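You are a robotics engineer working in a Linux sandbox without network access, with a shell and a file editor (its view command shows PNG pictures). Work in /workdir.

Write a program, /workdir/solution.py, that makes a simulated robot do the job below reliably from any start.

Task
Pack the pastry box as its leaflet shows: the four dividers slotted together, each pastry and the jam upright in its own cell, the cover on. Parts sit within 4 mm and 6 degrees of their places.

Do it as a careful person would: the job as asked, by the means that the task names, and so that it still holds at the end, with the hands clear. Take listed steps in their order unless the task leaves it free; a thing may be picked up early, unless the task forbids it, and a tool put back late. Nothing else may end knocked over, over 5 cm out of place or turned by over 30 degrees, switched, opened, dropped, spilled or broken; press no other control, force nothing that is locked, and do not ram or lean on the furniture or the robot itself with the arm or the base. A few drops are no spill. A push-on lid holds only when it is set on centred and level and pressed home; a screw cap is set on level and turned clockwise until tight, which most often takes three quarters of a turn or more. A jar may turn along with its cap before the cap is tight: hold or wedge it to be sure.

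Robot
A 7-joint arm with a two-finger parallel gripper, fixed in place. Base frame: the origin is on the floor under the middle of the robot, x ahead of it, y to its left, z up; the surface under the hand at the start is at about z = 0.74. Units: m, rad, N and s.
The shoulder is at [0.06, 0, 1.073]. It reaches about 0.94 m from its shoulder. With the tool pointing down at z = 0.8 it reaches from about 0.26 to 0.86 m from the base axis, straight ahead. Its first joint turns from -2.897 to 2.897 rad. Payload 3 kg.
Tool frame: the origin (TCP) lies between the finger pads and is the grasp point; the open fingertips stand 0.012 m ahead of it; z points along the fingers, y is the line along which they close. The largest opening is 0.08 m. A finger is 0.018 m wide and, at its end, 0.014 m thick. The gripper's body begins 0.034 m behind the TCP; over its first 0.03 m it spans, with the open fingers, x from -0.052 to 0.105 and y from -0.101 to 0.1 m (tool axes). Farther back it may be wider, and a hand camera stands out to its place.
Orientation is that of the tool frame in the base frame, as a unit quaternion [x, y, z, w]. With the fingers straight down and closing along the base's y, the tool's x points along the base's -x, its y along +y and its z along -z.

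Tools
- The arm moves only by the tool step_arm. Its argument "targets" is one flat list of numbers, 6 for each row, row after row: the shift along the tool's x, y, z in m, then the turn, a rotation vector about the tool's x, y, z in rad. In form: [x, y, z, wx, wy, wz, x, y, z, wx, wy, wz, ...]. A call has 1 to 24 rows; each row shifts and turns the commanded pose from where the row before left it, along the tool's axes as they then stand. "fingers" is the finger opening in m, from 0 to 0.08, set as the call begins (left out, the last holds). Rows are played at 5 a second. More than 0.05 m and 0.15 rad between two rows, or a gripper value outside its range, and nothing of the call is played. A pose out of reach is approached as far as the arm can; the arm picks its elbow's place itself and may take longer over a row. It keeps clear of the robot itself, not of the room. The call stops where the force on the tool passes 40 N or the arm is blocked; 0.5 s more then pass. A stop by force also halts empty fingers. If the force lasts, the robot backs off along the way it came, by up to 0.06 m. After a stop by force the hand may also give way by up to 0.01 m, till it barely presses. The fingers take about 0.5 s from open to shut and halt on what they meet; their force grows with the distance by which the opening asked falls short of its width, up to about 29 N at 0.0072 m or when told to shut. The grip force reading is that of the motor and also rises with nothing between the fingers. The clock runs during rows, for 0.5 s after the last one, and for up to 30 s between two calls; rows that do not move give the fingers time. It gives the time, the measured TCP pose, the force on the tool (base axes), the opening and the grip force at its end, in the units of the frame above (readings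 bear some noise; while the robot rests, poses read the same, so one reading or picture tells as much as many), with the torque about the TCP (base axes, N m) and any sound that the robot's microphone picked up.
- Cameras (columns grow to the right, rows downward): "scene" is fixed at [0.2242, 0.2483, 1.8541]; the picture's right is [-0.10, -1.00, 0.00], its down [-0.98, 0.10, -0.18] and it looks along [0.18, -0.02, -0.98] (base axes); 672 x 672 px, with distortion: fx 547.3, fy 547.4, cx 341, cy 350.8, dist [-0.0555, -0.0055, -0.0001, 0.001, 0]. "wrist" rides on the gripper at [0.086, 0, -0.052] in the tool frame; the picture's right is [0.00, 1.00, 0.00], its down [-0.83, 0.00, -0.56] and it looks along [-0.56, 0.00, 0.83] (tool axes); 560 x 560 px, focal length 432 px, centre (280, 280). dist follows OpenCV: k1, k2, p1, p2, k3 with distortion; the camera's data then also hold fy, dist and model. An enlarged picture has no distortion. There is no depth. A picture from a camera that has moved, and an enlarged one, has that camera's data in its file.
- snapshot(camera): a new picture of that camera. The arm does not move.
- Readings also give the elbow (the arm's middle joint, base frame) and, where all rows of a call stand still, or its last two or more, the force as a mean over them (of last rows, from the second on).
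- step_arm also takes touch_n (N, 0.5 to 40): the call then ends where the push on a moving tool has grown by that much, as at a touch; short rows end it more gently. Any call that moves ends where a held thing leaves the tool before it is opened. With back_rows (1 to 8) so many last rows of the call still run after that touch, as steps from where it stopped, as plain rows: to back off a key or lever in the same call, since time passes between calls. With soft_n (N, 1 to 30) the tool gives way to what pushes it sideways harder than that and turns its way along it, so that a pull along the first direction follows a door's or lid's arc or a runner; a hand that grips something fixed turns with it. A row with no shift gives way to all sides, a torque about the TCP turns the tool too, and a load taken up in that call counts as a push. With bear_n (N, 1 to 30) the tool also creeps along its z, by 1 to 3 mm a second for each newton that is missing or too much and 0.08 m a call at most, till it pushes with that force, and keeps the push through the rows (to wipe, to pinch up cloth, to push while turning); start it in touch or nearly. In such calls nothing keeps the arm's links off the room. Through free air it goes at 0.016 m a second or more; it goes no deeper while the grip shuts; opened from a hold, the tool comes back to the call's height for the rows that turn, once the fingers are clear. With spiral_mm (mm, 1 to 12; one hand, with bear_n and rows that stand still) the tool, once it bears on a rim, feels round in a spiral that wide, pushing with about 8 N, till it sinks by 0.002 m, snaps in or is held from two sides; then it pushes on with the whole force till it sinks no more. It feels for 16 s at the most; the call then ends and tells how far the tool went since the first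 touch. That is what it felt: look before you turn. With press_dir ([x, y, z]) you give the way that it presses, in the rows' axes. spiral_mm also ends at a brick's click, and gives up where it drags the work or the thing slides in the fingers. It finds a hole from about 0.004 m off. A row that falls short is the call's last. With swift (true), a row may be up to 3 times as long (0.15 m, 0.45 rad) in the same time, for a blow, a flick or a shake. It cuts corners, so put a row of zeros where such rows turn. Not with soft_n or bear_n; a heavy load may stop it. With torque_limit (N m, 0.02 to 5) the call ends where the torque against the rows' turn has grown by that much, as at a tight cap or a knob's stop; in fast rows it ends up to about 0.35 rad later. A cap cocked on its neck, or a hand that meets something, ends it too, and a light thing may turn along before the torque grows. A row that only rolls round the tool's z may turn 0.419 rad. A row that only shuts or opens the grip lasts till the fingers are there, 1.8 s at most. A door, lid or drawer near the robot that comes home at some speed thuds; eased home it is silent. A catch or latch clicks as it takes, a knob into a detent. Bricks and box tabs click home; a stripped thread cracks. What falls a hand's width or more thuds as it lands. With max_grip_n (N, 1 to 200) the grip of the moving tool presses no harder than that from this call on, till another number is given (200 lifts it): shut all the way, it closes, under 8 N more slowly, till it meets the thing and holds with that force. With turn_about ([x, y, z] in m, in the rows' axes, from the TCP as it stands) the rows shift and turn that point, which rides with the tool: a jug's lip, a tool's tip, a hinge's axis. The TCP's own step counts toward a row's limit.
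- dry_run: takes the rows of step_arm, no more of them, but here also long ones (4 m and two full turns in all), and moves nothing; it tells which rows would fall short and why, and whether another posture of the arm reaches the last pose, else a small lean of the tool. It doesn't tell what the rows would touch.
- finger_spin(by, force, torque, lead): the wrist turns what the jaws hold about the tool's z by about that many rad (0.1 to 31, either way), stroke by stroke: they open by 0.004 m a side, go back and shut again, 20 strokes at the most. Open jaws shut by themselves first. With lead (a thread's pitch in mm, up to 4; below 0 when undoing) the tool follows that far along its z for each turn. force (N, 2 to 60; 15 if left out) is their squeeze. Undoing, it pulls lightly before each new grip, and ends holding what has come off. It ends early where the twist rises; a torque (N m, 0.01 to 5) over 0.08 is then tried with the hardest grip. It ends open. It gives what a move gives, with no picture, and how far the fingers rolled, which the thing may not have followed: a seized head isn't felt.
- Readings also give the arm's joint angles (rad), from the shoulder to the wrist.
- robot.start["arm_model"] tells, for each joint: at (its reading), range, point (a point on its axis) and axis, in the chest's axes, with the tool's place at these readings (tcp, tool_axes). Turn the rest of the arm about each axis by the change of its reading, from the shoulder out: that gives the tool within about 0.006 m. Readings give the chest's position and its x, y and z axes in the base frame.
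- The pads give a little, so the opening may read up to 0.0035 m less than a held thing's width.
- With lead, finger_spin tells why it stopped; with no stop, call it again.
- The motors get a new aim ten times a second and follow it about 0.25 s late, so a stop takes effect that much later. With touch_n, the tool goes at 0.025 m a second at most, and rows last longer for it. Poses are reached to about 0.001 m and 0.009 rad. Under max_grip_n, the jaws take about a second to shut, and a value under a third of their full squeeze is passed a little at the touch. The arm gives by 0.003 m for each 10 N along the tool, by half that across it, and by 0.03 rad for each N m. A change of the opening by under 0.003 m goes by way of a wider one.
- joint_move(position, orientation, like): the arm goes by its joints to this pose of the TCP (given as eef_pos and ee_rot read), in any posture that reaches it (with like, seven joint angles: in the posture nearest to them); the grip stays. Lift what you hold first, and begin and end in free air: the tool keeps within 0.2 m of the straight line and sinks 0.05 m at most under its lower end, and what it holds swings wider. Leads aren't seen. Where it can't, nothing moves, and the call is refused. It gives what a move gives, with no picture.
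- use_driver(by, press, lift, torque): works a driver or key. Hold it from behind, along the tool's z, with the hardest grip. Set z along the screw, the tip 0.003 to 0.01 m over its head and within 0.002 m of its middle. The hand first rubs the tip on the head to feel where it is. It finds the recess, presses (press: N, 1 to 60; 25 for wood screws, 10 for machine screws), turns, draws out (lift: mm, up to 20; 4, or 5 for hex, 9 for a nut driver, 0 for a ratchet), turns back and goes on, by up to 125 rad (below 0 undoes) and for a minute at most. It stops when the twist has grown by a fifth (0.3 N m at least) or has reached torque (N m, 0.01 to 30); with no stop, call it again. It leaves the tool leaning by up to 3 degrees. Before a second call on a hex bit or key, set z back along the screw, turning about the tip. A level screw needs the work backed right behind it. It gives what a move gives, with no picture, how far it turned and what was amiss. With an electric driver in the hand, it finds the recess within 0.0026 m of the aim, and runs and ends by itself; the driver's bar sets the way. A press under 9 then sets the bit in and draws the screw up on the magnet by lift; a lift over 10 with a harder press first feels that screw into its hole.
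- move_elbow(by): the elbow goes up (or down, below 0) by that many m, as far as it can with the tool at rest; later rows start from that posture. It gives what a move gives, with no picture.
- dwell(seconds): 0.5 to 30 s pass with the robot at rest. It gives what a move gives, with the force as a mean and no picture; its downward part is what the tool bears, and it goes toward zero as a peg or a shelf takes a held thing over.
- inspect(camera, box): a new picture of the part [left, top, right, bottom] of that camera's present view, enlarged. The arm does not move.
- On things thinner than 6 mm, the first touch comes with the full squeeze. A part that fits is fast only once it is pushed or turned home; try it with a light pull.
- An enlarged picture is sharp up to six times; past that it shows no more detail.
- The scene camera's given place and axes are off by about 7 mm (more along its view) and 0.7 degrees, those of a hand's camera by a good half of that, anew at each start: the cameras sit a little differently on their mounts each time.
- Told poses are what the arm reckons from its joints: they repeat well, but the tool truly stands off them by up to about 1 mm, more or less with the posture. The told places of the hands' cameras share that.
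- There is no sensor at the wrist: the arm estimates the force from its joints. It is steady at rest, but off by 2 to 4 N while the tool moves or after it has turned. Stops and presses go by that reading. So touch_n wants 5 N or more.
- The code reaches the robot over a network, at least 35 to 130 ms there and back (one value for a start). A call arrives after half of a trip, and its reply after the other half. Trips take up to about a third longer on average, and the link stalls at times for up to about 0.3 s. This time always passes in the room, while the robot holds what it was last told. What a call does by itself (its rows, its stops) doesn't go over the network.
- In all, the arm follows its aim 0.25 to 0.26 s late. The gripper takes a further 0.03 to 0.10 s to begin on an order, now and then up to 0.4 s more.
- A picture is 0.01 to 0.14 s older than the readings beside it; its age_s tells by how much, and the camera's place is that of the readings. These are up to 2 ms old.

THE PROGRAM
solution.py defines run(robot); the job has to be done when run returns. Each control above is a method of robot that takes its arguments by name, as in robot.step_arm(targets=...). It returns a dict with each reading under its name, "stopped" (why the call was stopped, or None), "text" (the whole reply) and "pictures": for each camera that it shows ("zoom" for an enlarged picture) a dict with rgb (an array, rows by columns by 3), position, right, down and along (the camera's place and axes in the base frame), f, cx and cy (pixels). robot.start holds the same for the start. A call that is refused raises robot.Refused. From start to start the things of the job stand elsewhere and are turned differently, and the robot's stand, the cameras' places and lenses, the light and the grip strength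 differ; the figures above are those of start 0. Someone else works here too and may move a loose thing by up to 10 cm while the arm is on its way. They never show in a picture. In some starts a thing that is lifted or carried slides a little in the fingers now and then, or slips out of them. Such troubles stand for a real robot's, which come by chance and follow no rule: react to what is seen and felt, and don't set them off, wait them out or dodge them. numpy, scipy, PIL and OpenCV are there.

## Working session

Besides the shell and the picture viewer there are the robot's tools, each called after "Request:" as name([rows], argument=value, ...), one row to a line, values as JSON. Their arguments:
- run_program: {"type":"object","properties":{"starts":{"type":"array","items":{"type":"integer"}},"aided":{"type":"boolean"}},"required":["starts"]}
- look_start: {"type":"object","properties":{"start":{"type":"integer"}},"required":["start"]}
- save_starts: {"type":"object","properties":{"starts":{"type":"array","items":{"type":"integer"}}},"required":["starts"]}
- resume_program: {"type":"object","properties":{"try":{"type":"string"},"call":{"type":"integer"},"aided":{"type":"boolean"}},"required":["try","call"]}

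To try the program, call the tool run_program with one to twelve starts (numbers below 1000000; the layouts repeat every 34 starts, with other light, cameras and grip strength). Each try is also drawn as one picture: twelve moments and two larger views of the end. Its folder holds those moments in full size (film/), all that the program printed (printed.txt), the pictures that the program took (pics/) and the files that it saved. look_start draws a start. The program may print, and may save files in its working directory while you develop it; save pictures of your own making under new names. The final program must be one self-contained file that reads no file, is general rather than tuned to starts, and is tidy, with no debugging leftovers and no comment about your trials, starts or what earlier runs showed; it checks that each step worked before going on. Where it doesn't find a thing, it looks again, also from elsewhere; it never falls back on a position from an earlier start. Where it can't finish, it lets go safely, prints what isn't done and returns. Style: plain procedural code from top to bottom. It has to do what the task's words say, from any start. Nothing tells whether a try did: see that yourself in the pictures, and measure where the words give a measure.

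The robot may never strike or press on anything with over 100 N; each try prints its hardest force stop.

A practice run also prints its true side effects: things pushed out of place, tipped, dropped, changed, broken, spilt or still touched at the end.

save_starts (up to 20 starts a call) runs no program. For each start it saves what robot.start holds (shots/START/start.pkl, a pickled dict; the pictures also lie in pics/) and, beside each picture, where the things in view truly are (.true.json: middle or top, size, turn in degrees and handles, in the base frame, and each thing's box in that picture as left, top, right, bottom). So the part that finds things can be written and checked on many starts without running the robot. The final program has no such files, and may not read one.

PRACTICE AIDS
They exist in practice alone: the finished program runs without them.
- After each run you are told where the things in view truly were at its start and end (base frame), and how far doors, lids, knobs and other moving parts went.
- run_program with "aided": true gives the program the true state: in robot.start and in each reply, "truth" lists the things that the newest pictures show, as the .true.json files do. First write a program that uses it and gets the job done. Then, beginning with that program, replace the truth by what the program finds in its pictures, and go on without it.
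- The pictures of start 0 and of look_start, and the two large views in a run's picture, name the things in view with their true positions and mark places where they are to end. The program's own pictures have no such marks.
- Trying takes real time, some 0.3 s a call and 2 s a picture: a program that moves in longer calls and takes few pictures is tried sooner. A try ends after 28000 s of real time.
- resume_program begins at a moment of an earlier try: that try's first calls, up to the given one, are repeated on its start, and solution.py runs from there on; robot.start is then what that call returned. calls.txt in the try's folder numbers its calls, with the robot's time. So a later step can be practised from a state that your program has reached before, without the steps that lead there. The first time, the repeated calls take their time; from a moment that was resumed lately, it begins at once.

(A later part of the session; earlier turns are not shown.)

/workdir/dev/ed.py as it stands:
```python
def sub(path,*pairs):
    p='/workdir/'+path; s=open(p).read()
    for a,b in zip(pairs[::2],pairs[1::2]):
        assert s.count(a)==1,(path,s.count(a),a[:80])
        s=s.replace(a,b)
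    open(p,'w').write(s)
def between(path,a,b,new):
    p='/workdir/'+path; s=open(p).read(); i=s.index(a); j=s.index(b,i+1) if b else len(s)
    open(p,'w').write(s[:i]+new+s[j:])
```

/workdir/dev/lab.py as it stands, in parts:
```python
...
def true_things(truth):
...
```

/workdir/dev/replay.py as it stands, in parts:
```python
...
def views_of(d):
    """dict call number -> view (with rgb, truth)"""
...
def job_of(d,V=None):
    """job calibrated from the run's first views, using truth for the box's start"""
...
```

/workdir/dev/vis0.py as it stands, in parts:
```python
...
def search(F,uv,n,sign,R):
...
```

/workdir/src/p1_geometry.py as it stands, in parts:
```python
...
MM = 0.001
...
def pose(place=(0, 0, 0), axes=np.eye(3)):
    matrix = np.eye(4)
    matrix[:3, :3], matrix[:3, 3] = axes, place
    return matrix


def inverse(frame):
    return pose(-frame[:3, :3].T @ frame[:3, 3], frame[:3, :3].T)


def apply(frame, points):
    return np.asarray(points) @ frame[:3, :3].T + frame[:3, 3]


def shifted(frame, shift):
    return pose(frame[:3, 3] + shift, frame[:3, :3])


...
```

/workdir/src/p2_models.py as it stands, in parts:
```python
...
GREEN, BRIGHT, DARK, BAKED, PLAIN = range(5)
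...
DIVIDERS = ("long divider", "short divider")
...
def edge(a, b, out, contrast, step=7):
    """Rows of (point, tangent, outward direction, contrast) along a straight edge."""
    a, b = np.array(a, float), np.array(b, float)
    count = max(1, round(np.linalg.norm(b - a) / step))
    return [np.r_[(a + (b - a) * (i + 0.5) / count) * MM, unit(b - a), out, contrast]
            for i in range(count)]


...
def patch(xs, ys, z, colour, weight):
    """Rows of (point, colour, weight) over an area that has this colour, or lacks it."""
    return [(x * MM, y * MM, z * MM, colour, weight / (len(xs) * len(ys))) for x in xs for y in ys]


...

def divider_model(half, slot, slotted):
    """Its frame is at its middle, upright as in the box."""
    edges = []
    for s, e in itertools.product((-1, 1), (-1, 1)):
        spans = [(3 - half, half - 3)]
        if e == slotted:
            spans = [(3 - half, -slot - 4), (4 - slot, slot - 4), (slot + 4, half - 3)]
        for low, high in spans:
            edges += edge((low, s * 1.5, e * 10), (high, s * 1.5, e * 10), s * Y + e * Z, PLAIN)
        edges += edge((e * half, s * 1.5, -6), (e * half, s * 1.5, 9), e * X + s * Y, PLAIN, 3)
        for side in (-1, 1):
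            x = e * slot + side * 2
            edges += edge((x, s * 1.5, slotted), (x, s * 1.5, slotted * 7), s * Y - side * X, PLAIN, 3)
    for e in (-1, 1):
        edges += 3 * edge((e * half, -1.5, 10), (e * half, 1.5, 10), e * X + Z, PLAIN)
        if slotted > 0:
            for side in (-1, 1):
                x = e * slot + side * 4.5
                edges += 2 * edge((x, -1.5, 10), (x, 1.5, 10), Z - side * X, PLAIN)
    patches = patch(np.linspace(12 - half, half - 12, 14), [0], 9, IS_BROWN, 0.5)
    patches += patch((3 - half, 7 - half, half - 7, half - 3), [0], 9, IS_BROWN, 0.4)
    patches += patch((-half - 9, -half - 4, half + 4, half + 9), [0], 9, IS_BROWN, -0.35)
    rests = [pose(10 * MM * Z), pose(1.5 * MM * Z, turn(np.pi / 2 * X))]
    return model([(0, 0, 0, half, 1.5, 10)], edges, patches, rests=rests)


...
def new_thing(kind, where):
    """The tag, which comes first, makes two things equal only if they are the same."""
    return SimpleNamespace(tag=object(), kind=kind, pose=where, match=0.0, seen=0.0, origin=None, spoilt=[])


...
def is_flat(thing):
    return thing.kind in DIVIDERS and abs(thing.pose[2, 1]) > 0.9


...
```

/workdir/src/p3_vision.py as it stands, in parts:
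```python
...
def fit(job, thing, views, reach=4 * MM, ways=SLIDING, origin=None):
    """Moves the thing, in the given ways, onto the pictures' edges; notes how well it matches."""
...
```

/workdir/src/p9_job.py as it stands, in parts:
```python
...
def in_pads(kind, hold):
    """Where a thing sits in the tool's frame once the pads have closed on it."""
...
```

View /workdir/view/a.png

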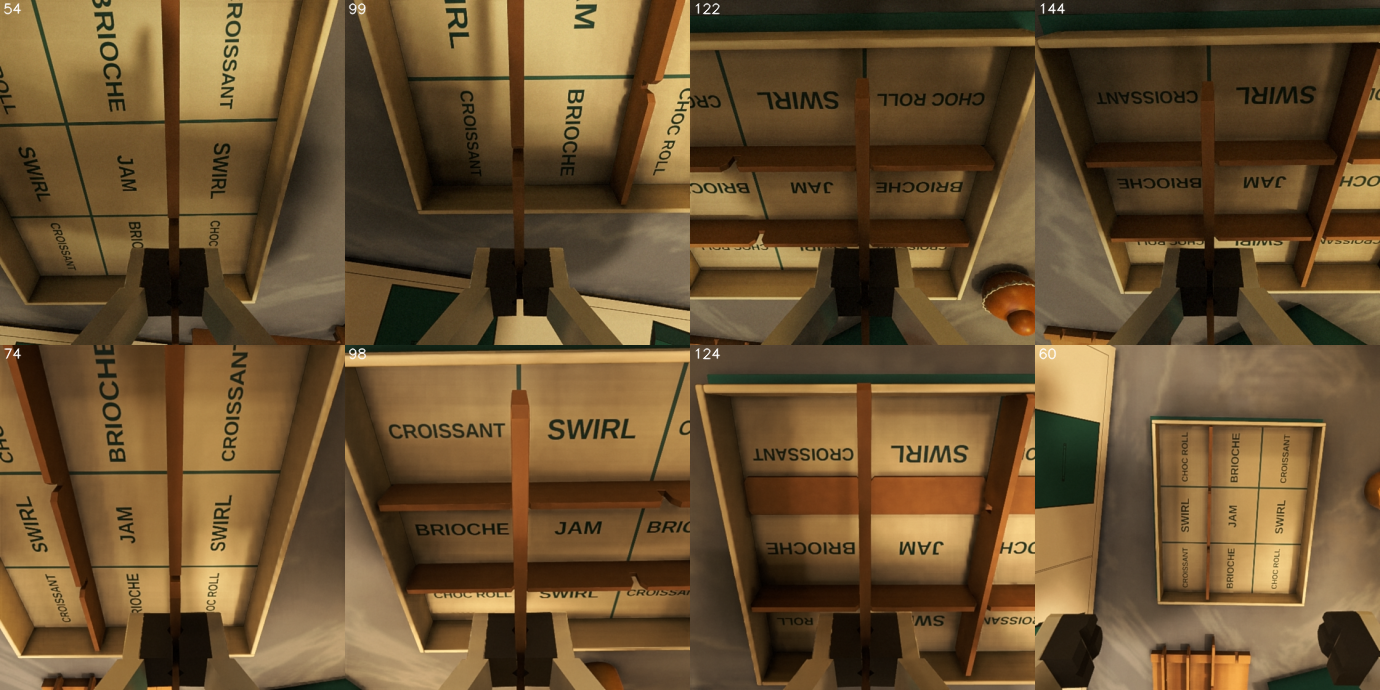

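```bash
cd /workdir && python - <<'E'
import sys; sys.path.insert(0,'dev')
from ed import *
between('src/p2_models.py','def divider_model','    patches = patch(np.linspace(12','''def divider_model(half, slot, slotted):
    """Its frame is at its middle, upright as in the box."""
    edges = []
    for s, e in itertools.product((-1, 1), (-1, 1)):
        spans = [(3 - half, half - 3)]
        if e == slotted:
            spans = [(3 - half, -slot - 4), (4 - slot, slot - 4), (slot + 4, half - 3)]
        for low, high in spans:
            edges += edge((low, s * 1.5, e * 10), (high, s * 1.5, e * 10), s * Y + e * Z, PLAIN)
        edges += edge((e * half, s * 1.5, -6), (e * half, s * 1.5, 9), e * X + s * Y, PLAIN, 3)
        edges += 3 * edge((e * half, -1.5, s * 10), (e * half, 1.5, s * 10), e * X + s * Z, PLAIN)
        for side in (-1, 1):
            x = e * slot + side * 1.7
            edges += edge((x, s * 1.5, slotted), (x, s * 1.5, slotted * 7), s * Y - side * X, PLAIN, 3)
        if slotted > 0:
            x = e * slot + s * 3.5
            edges += 2 * edge((x, -1.5, 10), (x, 1.5, 10), Z - s * X, PLAIN)
''')
E
cat > dev/t37.py <<'E'
# divider fits against truth: approach view (pre-grasp) and hover view (1 DOF in hand)
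exec(open('/workdir/dev/lab.py').read())
import re
res={}
for d in sorted(sum([glob.glob('/workdir/runs/%s*/calls.pkl'%a) for a in sys.argv[1:]],[])):
    d=os.path.dirname(d); V=views_of(d); job,V,T=job_of(d,V); job.table=job.box.pose[2,3]; rng=np.random.default_rng(0)
    lines=open(d+'/debug.txt').read().split('\n'); kind=None
    for l in lines:
        m=re.search(r'pick_up (long|short|\w+)',l)
        if m and '= pick' not in l: kind=m.group(1)+' divider'; done=set()
        if kind not in DIVIDERS: continue
        what='pre' if 'refit approach' in l and kind[:4] in l else 'hand' if 'check_box' in l else None
        if not what or what in done: continue
        done.add(what); v=V[int(l.split()[0])]; T2=true_things(v.truth)
        C=[t for t in T2 if t.kind==kind and not is_flat(t)]
        if not C: continue
        t=min(C,key=lambda t:np.linalg.norm(t.pose[:3,3]-(v.tool[:3,3]-(0.07 if what=='pre' else 0)*Z)))
        job.things=[u for u in T2 if u is not t and u.kind!='leaflet']; e=[]
        for s in (-2,0,2):
            P=shifted(t.pose,(job.table-.74)*Z+(job.box.pose[:3,3]-[u for u in T if u.kind=='box'][0].pose[:3,3])*(1,1,0))
            if what=='hand': P=v.tool@in_pads(kind,inverse(v.tool)@P)
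            g=new_thing(kind,P@pose(s*MM*X))
            fit(job,g,[v],6*MM) if what=='pre' else fit(job,g,[v],5*MM,np.r_[P[:3,0],0,0,0][None])
            e.append((g.pose[:3,3]-P[:3,3])@P[:3,0]*np.sign(P[:3,0]@v.tool[:3,0])/MM)
        u=abs(apply(inverse(v.tool),t.pose[:3,3])[0])/MM*np.sign(apply(inverse(v.tool),t.pose[:3,3])[0])
        res.setdefault((kind,what),[]).append(e+[u,g.match])
for k,A in sorted(res.items()):
    A=np.array(A); print(k,len(A),'mean %.1f sd %.1f'%(A[:,:3].mean(),A[:,:3].std()),'bad',[a.round(1).tolist() for a in A if np.abs(a[:3]).max()>1.6])
E
python dev/t37.py 021
```

```text
('long divider', 'hand') 23 mean -0.8 sd 1.2 bad [[-2.0, -2.0, 0.3, 1.1, 0.5], [-1.6, -1.6, -1.6, -30.8, 0.8], [-3.8, -3.8, 0.3, 32.1, 0.3], [-2.2, -2.2, -2.2, -0.0, 0.7], [-6.5, -0.5, -0.6, -51.5, 0.4]]
('long divider', 'pre') 23 mean 0.6 sd 1.2 bad [[1.6, 1.6, 1.6, -1.7, 0.7], [1.6, 1.6, 1.6, 80.7, 0.7], [0.6, 0.9, 7.8, -1.1, 0.6], [-2.0, 0.0, 2.0, 332.7, 0.0], [1.8, 1.8, 1.8, -41.5, 0.7]]
('short divider', 'hand') 23 mean 0.2 sd 2.0 bad [[-1.7, -4.4, -1.2, 31.5, 0.1], [0.5, 0.5, 3.3, -1.2, 0.6], [-0.9, -1.0, 4.7, -0.6, 0.6], [-2.1, -2.1, -0.8, -0.1, 0.6], [0.5, 0.6, 5.0, -3.0, 0.8], [-0.4, -0.4, 3.8, -1.9, 0.8], [-3.9, -1.8, 0.3, 40.0, 0.1], [-1.5, 2.6, 2.6, -0.4, 0.8], [1.9, 5.7, 5.7, -1.9, 0.8], [-0.7, -0.7, 2.9, 0.1, 0.6], [-0.5, 2.2, 4.8, -0.2, 0.0], [0.2, 0.2, 3.8, -0.5, 0.7]]
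('short divider', 'pre') 25 mean 0.8 sd 0.8 bad [[2.1, 2.1, 2.2, -0.8, 0.6], [2.0, 2.0, 2.0, -1.0, 0.7], [1.9, 1.9, 1.9, -0.6, 0.8]]
```

```bash
cd /workdir && ls && wc -l src/*.py
```

```text
dev
pics
runs
shots
solution.py
src
src_ctx6
start0
view
   93 src/p1_geometry.py
  265 src/p2_models.py
  277 src/p3_vision.py
  278 src/p4_search.py
   72 src/p5_room.py
  254 src/p6_plans.py
  148 src/p7_motion.py
  142 src/p8_scene.py
  375 src/p9_job.py
 1904 total
```

```bash
cd /workdir && cat src/p1_geometry.py src/p2_models.py
```

```text
"""Packs the pastry box: long dividers, short dividers, three rows of pastries, cover.

Everything is found with the hand camera, by fitting models of the things to the edges in its
pictures. Lengths are in metres, but the models' tables are written in millimetres.
"""
import functools
import itertools
from types import SimpleNamespace

import cv2
import numpy as np
from scipy import ndimage
from scipy.spatial import ConvexHull
from scipy.spatial.transform import Rotation

MM = 0.001
X, Y, Z = np.eye(3)
CORNERS = np.array(list(itertools.product((-1, 1), repeat=3)))


# ---------------------------------------------------------------- geometry

def turn(vector):
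    return Rotation.from_rotvec(vector).as_matrix()


def turn_of(axes):
    return Rotation.from_matrix(axes).as_rotvec()


def pose(place=(0, 0, 0), axes=np.eye(3)):
    matrix = np.eye(4)
    matrix[:3, :3], matrix[:3, 3] = axes, place
    return matrix


def inverse(frame):
    return pose(-frame[:3, :3].T @ frame[:3, 3], frame[:3, :3].T)


def apply(frame, points):
    return np.asarray(points) @ frame[:3, :3].T + frame[:3, 3]


def shifted(frame, shift):
    return pose(frame[:3, 3] + shift, frame[:3, :3])


def turned_round(frame):
    return pose(frame[:3, 3], turn(np.pi * Z) @ frame[:3, :3])


def between(a, b, share):
    axes = turn(turn_of(a[:3, :3])) @ turn(share * turn_of(a[:3, :3].T @ b[:3, :3]))
    return pose(a[:3, 3] + share * (b[:3, 3] - a[:3, 3]), axes)


def unit(vectors):
    return vectors / np.maximum(np.linalg.norm(vectors, axis=-1, keepdims=True), 1e-12)


def wrap(angle, period=2 * np.pi):
    return (angle + period / 2) % period - period / 2


def bearing(vector):
    return np.arctan2(vector[1], vector[0])


def level(angle):
    return np.array([np.cos(angle), np.sin(angle), 0.0])


def apart(a, b):
    """Distance and angle between two poses."""
    return np.linalg.norm(a[:3, 3] - b[:3, 3]), np.linalg.norm(turn_of(a[:3, :3].T @ b[:3, :3]))


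def spread(a, b):
    """Distance between two poses as seen from above."""
    return np.linalg.norm(a[:2, 3] - b[:2, 3])


def swing(a, b):
    """The shortest turn that takes direction a to direction b."""
    axis = np.cross(a, b)
    return turn(unit(axis) * np.arctan2(np.linalg.norm(axis), a @ b))


def corners(frame, blocks):
    return apply(frame, (blocks[:, None, :3] + CORNERS * blocks[:, None, 3:]).reshape(-1, 3))


# ---------------------------------------------------------------- models of the things

# How brightness, redness and yellowness change across an edge, from the thing outward:
# three weights for the signed changes, three for changes either way.
GREEN, BRIGHT, DARK, BAKED, PLAIN = range(5)
CONTRASTS = np.array([[0.2, 1.0, 0.0, 0.0, 0.0, 0.0],
                      [-1.0, 0.0, 0.0, 0.0, 0.0, 0.0],
                      [1.0, 0.0, 0.0, 0.0, 0.0, 0.0],
                      [0.0, -1.0, -0.15, 0.3, 0.0, 0.0],
                      [0.0, 0.0, 0.0, 0.8, 0.8, 0.1]], np.float32)
IS_GREEN, IS_BROWN, IS_PALE = range(3)

TABLE = 0.74
FLOOR = 3 * MM
INSIDE = np.array([93, 78]) * MM
CELL = np.array([63, 53, 0]) * MM
LARGE = ("leaflet", "box", "cover", "pan", "rack")
DIVIDERS = ("long divider", "short divider")
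PASTRIES = ("croissant", "swirl", "chocolate roll", "brioche", "jam")
ROWS = (("croissant", "swirl", "chocolate roll"),
        ("brioche", "jam", "brioche"),
        ("chocolate roll", "swirl", "croissant"))
COUNTS = {"leaflet": 1, "box": 1, "cover": 1, "pan": 1, "rack": 1, "long divider": 2, "short divider": 2,
          "croissant": 2, "swirl": 2, "chocolate roll": 2, "brioche": 2, "jam": 1}

# How far a divider's slots are from its middle, and whether they open upward or downward in the box.
SLOTS = {"long divider": (31.5, 1), "short divider": (26.5, -1)}

# Spots of the print that are lighter than the spots half a turn from them.
PRINTS = {"box": [(x, 0, 3) for x in (-64.5, -54, -38, -10.5, 59.5, 70)] + [(17, 51, 3), (17, -53, 3)],
          "cover": [(x, -59, 49.3) for x in range(-30, 31, 2)] + [(x, -34, 49.3) for x in range(-64, 65, 4)]}

# A pastry's top: its height, and the ranges of how deep its dark lines are and of how red it is.
TOPS = {"croissant": (27, (0.08, 0.45), (0.28, 0.75)), "chocolate roll": (29, (0.2, 3), (0.28, 0.75)),
        "swirl": (29, (0.22, 3), (0.14, 0.47)), "brioche": (28, (0.04, 0.35), (0.42, 0.85)),
        "jam": (42, (0.001, 0.05), (-0.12, 0.42))}


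def edge(a, b, out, contrast, step=7):
    """Rows of (point, tangent, outward direction, contrast) along a straight edge."""
    a, b = np.array(a, float), np.array(b, float)
    count = max(1, round(np.linalg.norm(b - a) / step))
    return [np.r_[(a + (b - a) * (i + 0.5) / count) * MM, unit(b - a), out, contrast]
            for i in range(count)]


def outline(x, y, z, contrast, corner=0, side=1, step=7):
    """The four edges of a level rectangle with these half sizes."""
    rows = []
    for s in (-1, 1):
        rows += edge((s * x, corner - y, z), (s * x, y - corner, z), side * s * X, contrast, step)
        rows += edge((corner - x, s * y, z), (x - corner, s * y, z), side * s * Y, contrast, step)
    return rows


def curve(points, contrast, side=1):
    """Edge rows along a chain of points; outward is to its right, seen from above."""
    points = np.array(points, float)
    return [edge(a, b, side * unit(np.cross(b - a, Z)), contrast, 1e3)[0]
            for a, b in zip(points, points[1:])]


def ring(radius, z, count=32):
    return [radius * level(a) + z * Z for a in np.linspace(0, 2 * np.pi, count + 1)]


def slice_across(x, middle, width, height, slant=0):
    """A cross section of a rolled pastry: round above, flattened below."""
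    angles = np.linspace(0, 2 * np.pi, 24, endpoint=False)
    rise = np.where(np.sin(angles) > 0, 0.62, 0.48) * np.sin(angles)
    across = width * np.cos(angles)
    return np.c_[x + slant * across, middle + across, height * np.maximum(0.38 + rise, 0)]


def patch(xs, ys, z, colour, weight):
    """Rows of (point, colour, weight) over an area that has this colour, or lacks it."""
    return [(x * MM, y * MM, z * MM, colour, weight / (len(xs) * len(ys))) for x in xs for y in ys]


def baked(x, y, z):
    """A brown top of these half sizes, with nothing brown close around it."""
    inside = [(k * x * np.cos(a) * MM, k * y * np.sin(a) * MM, z * MM, IS_BROWN, 0.6 / 16)
              for k in (0.3, 0.7) for a in np.arange(8) * np.pi / 4]
    return inside + [((x + 14) * np.cos(a) * MM, (y + 14) * np.sin(a) * MM, z * MM, IS_BROWN, -0.4 / 12)
                     for a in np.arange(12) * np.pi / 6]


def model(blocks, edges=(), patches=(), lumps=(), rests=(np.eye(4),), period=np.pi, slack=0.4):
    """Blocks (middle, half size) fill a thing's room; lumps are convex pieces of its outline."""
    blocks = np.array(blocks, float) * MM
    return SimpleNamespace(blocks=blocks, edges=np.array(edges).reshape(-1, 10),
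                           patches=np.array(patches).reshape(-1, 5),
                           lumps=[(np.vstack(points) * MM, contrast) for points, contrast in lumps],
                           rests=rests, period=period, slack=slack * MM,
                           size=np.max(np.abs(blocks[:, :2]) + blocks[:, 3:5]))


def box_model():
    edges = outline(96, 81, 24.5, BRIGHT, 3) + outline(93, 78, 24.5, BRIGHT, 3, -1)
    edges += outline(102, 87, 1.8, GREEN, 3)
    blocks = [(0, 0, 1, 102, 87, 1)]
    for s in (-1, 1):
        blocks += [(s * 94.5, 0, 12.35, 1.5, 81, 12.35), (0, s * 79.5, 12.35, 96, 1.5, 12.35)]
        for e in (-1, 1):
            edges += edge((s * 31.5 + e * 0.8, -76, 3), (s * 31.5 + e * 0.8, 76, 3), e * X, DARK)
            edges += edge((-90, s * 26.5 + e * 0.8, 3), (90, s * 26.5 + e * 0.8, 3), e * Y, DARK)
    patches = patch((-63, 0, 63), (-67, -39, -13, 13, 39, 67), 3, IS_PALE, 0.3)
    return model(blocks, edges, patches)


def cover_model():
    edges = outline(100, 85, 49.3, GREEN, 3) + outline(100, 85, 0, GREEN, 3, step=14)
    edges += outline(90, 75, 49.3, BRIGHT, 10) + outline(88, 73, 49.3, BRIGHT, 10, -1)
    for x, y in itertools.product((-100, 100), (-85, 85)):
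        edges += edge((x, y, 3), (x, y, 46), (x / 100, y / 85, 0), GREEN)
    patches = patch((-75, -50, 50, 75), (-62, -15, 15, 62), 49.3, IS_GREEN, 0.6)
    return model([(0, 0, 24.6, 100, 85, 24.6), (0, 0, 63.6, 40, 2.5, 14.4)], edges, patches)


def pan_model():
    edges = outline(121.7, 134.7, 23.3, PLAIN, 25) + outline(117.5, 130.5, 24, BRIGHT, 25, -1)
    edges += outline(107.5, 120.5, 1.5, PLAIN, 20, step=14)
    blocks = []
    for s in (-1, 1):
        for x, z, wide, high in ((119.7, 22, 2.2, 1.5), (116.2, 16, 2.2, 5), (111.8, 6.5, 2.5, 5)):
            blocks += [(s * x, 0, z, wide, x + 1, high), (0, s * (x + 13), z, x - 12, wide, high)]
        blocks += [(s * 111.5, e * 124.5, 17, 5.5, 5.5, 7) for e in (-1, 1)]
    return model(blocks, edges, slack=0.8)


def rack_model():
    edges, blocks = [], [(0, 0, 1, 68, 62, 1)]
    for s in (-1, 1):
        edges += edge((-55, s * 62, 1.5), (55, s * 62, 1.5), s * Y, BAKED)
        for low, high in ((-62, -47), (-43, -17), (-13, 13), (17, 43), (47, 62)):
            blocks.append((s * 62, (low + high) / 2, 4, 6, (high - low) / 2, 4))
            edges += edge((s * 68, low, 8), (s * 68, high, 8), s * X, PLAIN, 5)
            edges += edge((s * 56, low, 8), (s * 56, high, 8), -s * X, PLAIN, 5)
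            edges += edge((s * 56, low, 8), (s * 68, low, 8), -Y, PLAIN)
            edges += edge((s * 56, high, 8), (s * 68, high, 8), Y, PLAIN)
    patches = patch((-62, -20, 20, 62), (-56, -30, 0, 30, 56), 4, IS_BROWN, 0.7)
    patches += patch((-40, 0, 40), (-70, 70), 4, IS_BROWN, -0.2)
    patches += patch((-77, 77), (-30, 0, 30), 4, IS_BROWN, -0.2)
    return model(blocks, edges, patches, slack=0.6)


def leaflet_model():
    """The board's own frame: the middle of its foot, with y running up its face."""
    edges = edge((-205, 0, 0), (205, 0, 0), -Y, BRIGHT)
    for s in (-1, 1):
        edges += edge((s * 210, 5, 0), (s * 210, 290, 0), s * X, BRIGHT)
    patches = patch((-190, -160, -20, 20, 170, 190), (15, 30), 0, IS_PALE, 0.3)
    patches += patch((-115, -100, -85, 80, 100, 120), (35, 50), 0, IS_GREEN, 0.6)
    patches += patch((-180, -20, 20, 180), (35, 50), 0, IS_GREEN, -0.6)
    return model([(0, 155, -12, 210, 155, 12)], edges, patches,
                 rests=[pose(axes=turn(np.radians(60) * X))], period=2 * np.pi, slack=0.8)


def divider_model(half, slot, slotted):
    """Its frame is at its middle, upright as in the box."""
    edges = []
    for s, e in itertools.product((-1, 1), (-1, 1)):
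        spans = [(3 - half, half - 3)]
        if e == slotted:
            spans = [(3 - half, -slot - 4), (4 - slot, slot - 4), (slot + 4, half - 3)]
        for low, high in spans:
            edges += edge((low, s * 1.5, e * 10), (high, s * 1.5, e * 10), s * Y + e * Z, PLAIN)
        edges += edge((e * half, s * 1.5, -6), (e * half, s * 1.5, 9), e * X + s * Y, PLAIN, 3)
        edges += 3 * edge((e * half, -1.5, s * 10), (e * half, 1.5, s * 10), e * X + s * Z, PLAIN)
        for side in (-1, 1):
            x = e * slot + side * 1.7
            edges += edge((x, s * 1.5, slotted), (x, s * 1.5, slotted * 7), s * Y - side * X, PLAIN, 3)
        if slotted > 0:
            x = e * slot + s * 3.5
            edges += 2 * edge((x, -1.5, 10), (x, 1.5, 10), Z - s * X, PLAIN)
    patches = patch(np.linspace(12 - half, half - 12, 14), [0], 9, IS_BROWN, 0.5)
    patches += patch((3 - half, 7 - half, half - 7, half - 3), [0], 9, IS_BROWN, 0.4)
    patches += patch((-half - 9, -half - 4, half + 4, half + 9), [0], 9, IS_BROWN, -0.35)
    rests = [pose(10 * MM * Z), pose(1.5 * MM * Z, turn(np.pi / 2 * X))]
    return model([(0, 0, 0, half, 1.5, 10)], edges, patches, rests=rests)


def croissant_model():
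    bands = ((6.1, 0.07, 0, 18.7, 31.2, 1), (11.3, 0.08, 0.5, 15.1, 26.5, 1.08), (16.5, 0.14, 1.6, 11.7, 20, 1.11),
             (20, 0.16, 3, 8.2, 16.3, 1.18), (23.5, 0.05, 4.8, 5.3, 10.8, 1.25), (27, 0, 7.3, 1.6, 5.3, 2.4))
    lumps, edges, near, lean = [], [], 0, 0
    for far, slant, middle, width, height, taper in bands:
        outer = slice_across(far, middle, width, height, slant)
        inner = slice_across(near, middle - 0.3 * (taper - 1) * width, taper * width, taper * height, lean)
        for s in (-1, 1):
            lumps.append(([inner * (s, 1, 1), outer * (s, 1, 1)], BAKED))
            edges += curve(outer[1:12] * (s, 1, 1), PLAIN) if far < 21 else []
        near, lean = far, slant
    blocks = [(0, 0, 12, 7, 17, 12), (0, 0, 15, 7, 10, 15), (0, 1, 9, 16, 11, 9), (0, 5, 4, 25, 5, 4)]
    return model(blocks, edges, baked(23, 17, 18), lumps, period=2 * np.pi, slack=0.75)


def roll_model():
    sections = ((0, 1), (10, 0.99), (17, 0.94), (21, 0.85), (23.7, 0.62))
    lumps = [([slice_across(s * x, 0, 18.8 * k, 31 * k) + 13 * (1 - k) * Z
               for x, k in sections for s in (-1, 1)], BAKED)]
    edges = []
    for x, side in itertools.product((-11.7, 0, 11.7), (-1, 1)):
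        stripe = slice_across(x + side * 1.0, 0, 19.1, 31.3)[3:10]
        edges += 2 * curve(stripe + 0.1 * stripe[:, 1:2] * X, DARK, -side)
    blocks = [(0, 0, 11, 22, 16.5, 11), (0, 0, 14.5, 20, 9, 14.5)]
    return model(blocks, edges, baked(24, 19, 18), lumps, slack=0.9)


def round_blocks(radius, low, high):
    return [(0, 0, (low + high) / 2, radius * a, radius * b, (high - low) / 2)
            for a, b in ((0.9, 0.44), (0.71, 0.71), (0.44, 0.9))]


def swirl_model():
    lumps = [([ring(r, z) for r, z in ((19, 0), (20.7, 5), (21, 15), (20.3, 26.5), (18, 29))], BAKED)]
    return model(round_blocks(21, 0, 28), curve(ring(19.5, 28.5, 24), PLAIN), baked(21, 21, 18), lumps, period=0, slack=0.9)


def brioche_model():
    body = ((16.5, 0), (20.2, 13), (19.6, 17), (17, 21.5), (12.5, 25), (7, 27))
    knob = [ring(9.1 * np.cos(a), 30.8 + 8.2 * np.sin(a), 20) for a in np.linspace(-0.8, 1.4, 7)]
    lumps = [([ring(r, z) for r, z in body], BAKED), (knob, BAKED)]
    edges = curve(ring(19.8, 14.5, 24), BAKED)
    return model(round_blocks(20, 0, 17) + round_blocks(9, 17, 37), edges, baked(20, 20, 18), lumps,
                 period=0, slack=0.9)


def jam_model():
    lumps = [([ring(19, 0), ring(20, 2), ring(20, 30)], PLAIN),
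             ([ring(19.5, 33), ring(19.5, 41), ring(18.6, 42)], PLAIN)]
    edges = curve(ring(19, 41.9, 24), PLAIN) + curve(ring(19.6, 33, 24), PLAIN)
    return model(round_blocks(20, 0, 41.5), edges, lumps=lumps, period=0, slack=0.7)


MODELS = {"box": box_model(), "cover": cover_model(), "pan": pan_model(), "rack": rack_model(),
          "leaflet": leaflet_model(),
          "long divider": divider_model(92, *SLOTS["long divider"]),
          "short divider": divider_model(77, *SLOTS["short divider"]),
          "croissant": croissant_model(), "chocolate roll": roll_model(), "swirl": swirl_model(),
          "brioche": brioche_model(), "jam": jam_model()}


def new_thing(kind, where):
    """The tag, which comes first, makes two things equal only if they are the same."""
    return SimpleNamespace(tag=object(), kind=kind, pose=where, match=0.0, seen=0.0, origin=None, spoilt=[])


def is_upright(thing):
    return thing.pose[2, 2] > 0.97


def is_flat(thing):
    return thing.kind in DIVIDERS and abs(thing.pose[2, 1]) > 0.9


def finger_blocks(gap):
    blocks = []
    for s in (-1, 1):
        blocks += [(0, s * (gap / 2 + 7 * MM), 1.5 * MM, 9 * MM, 7 * MM, 10.5 * MM),
                   (0, s * (gap / 2 + 12 * MM), -13 * MM, 10 * MM, 8 * MM, 5 * MM),
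                   (0, s * (gap / 2 + 17 * MM), -29 * MM, 10.5 * MM, 9.5 * MM, 11 * MM)]
    return np.array(blocks)
```

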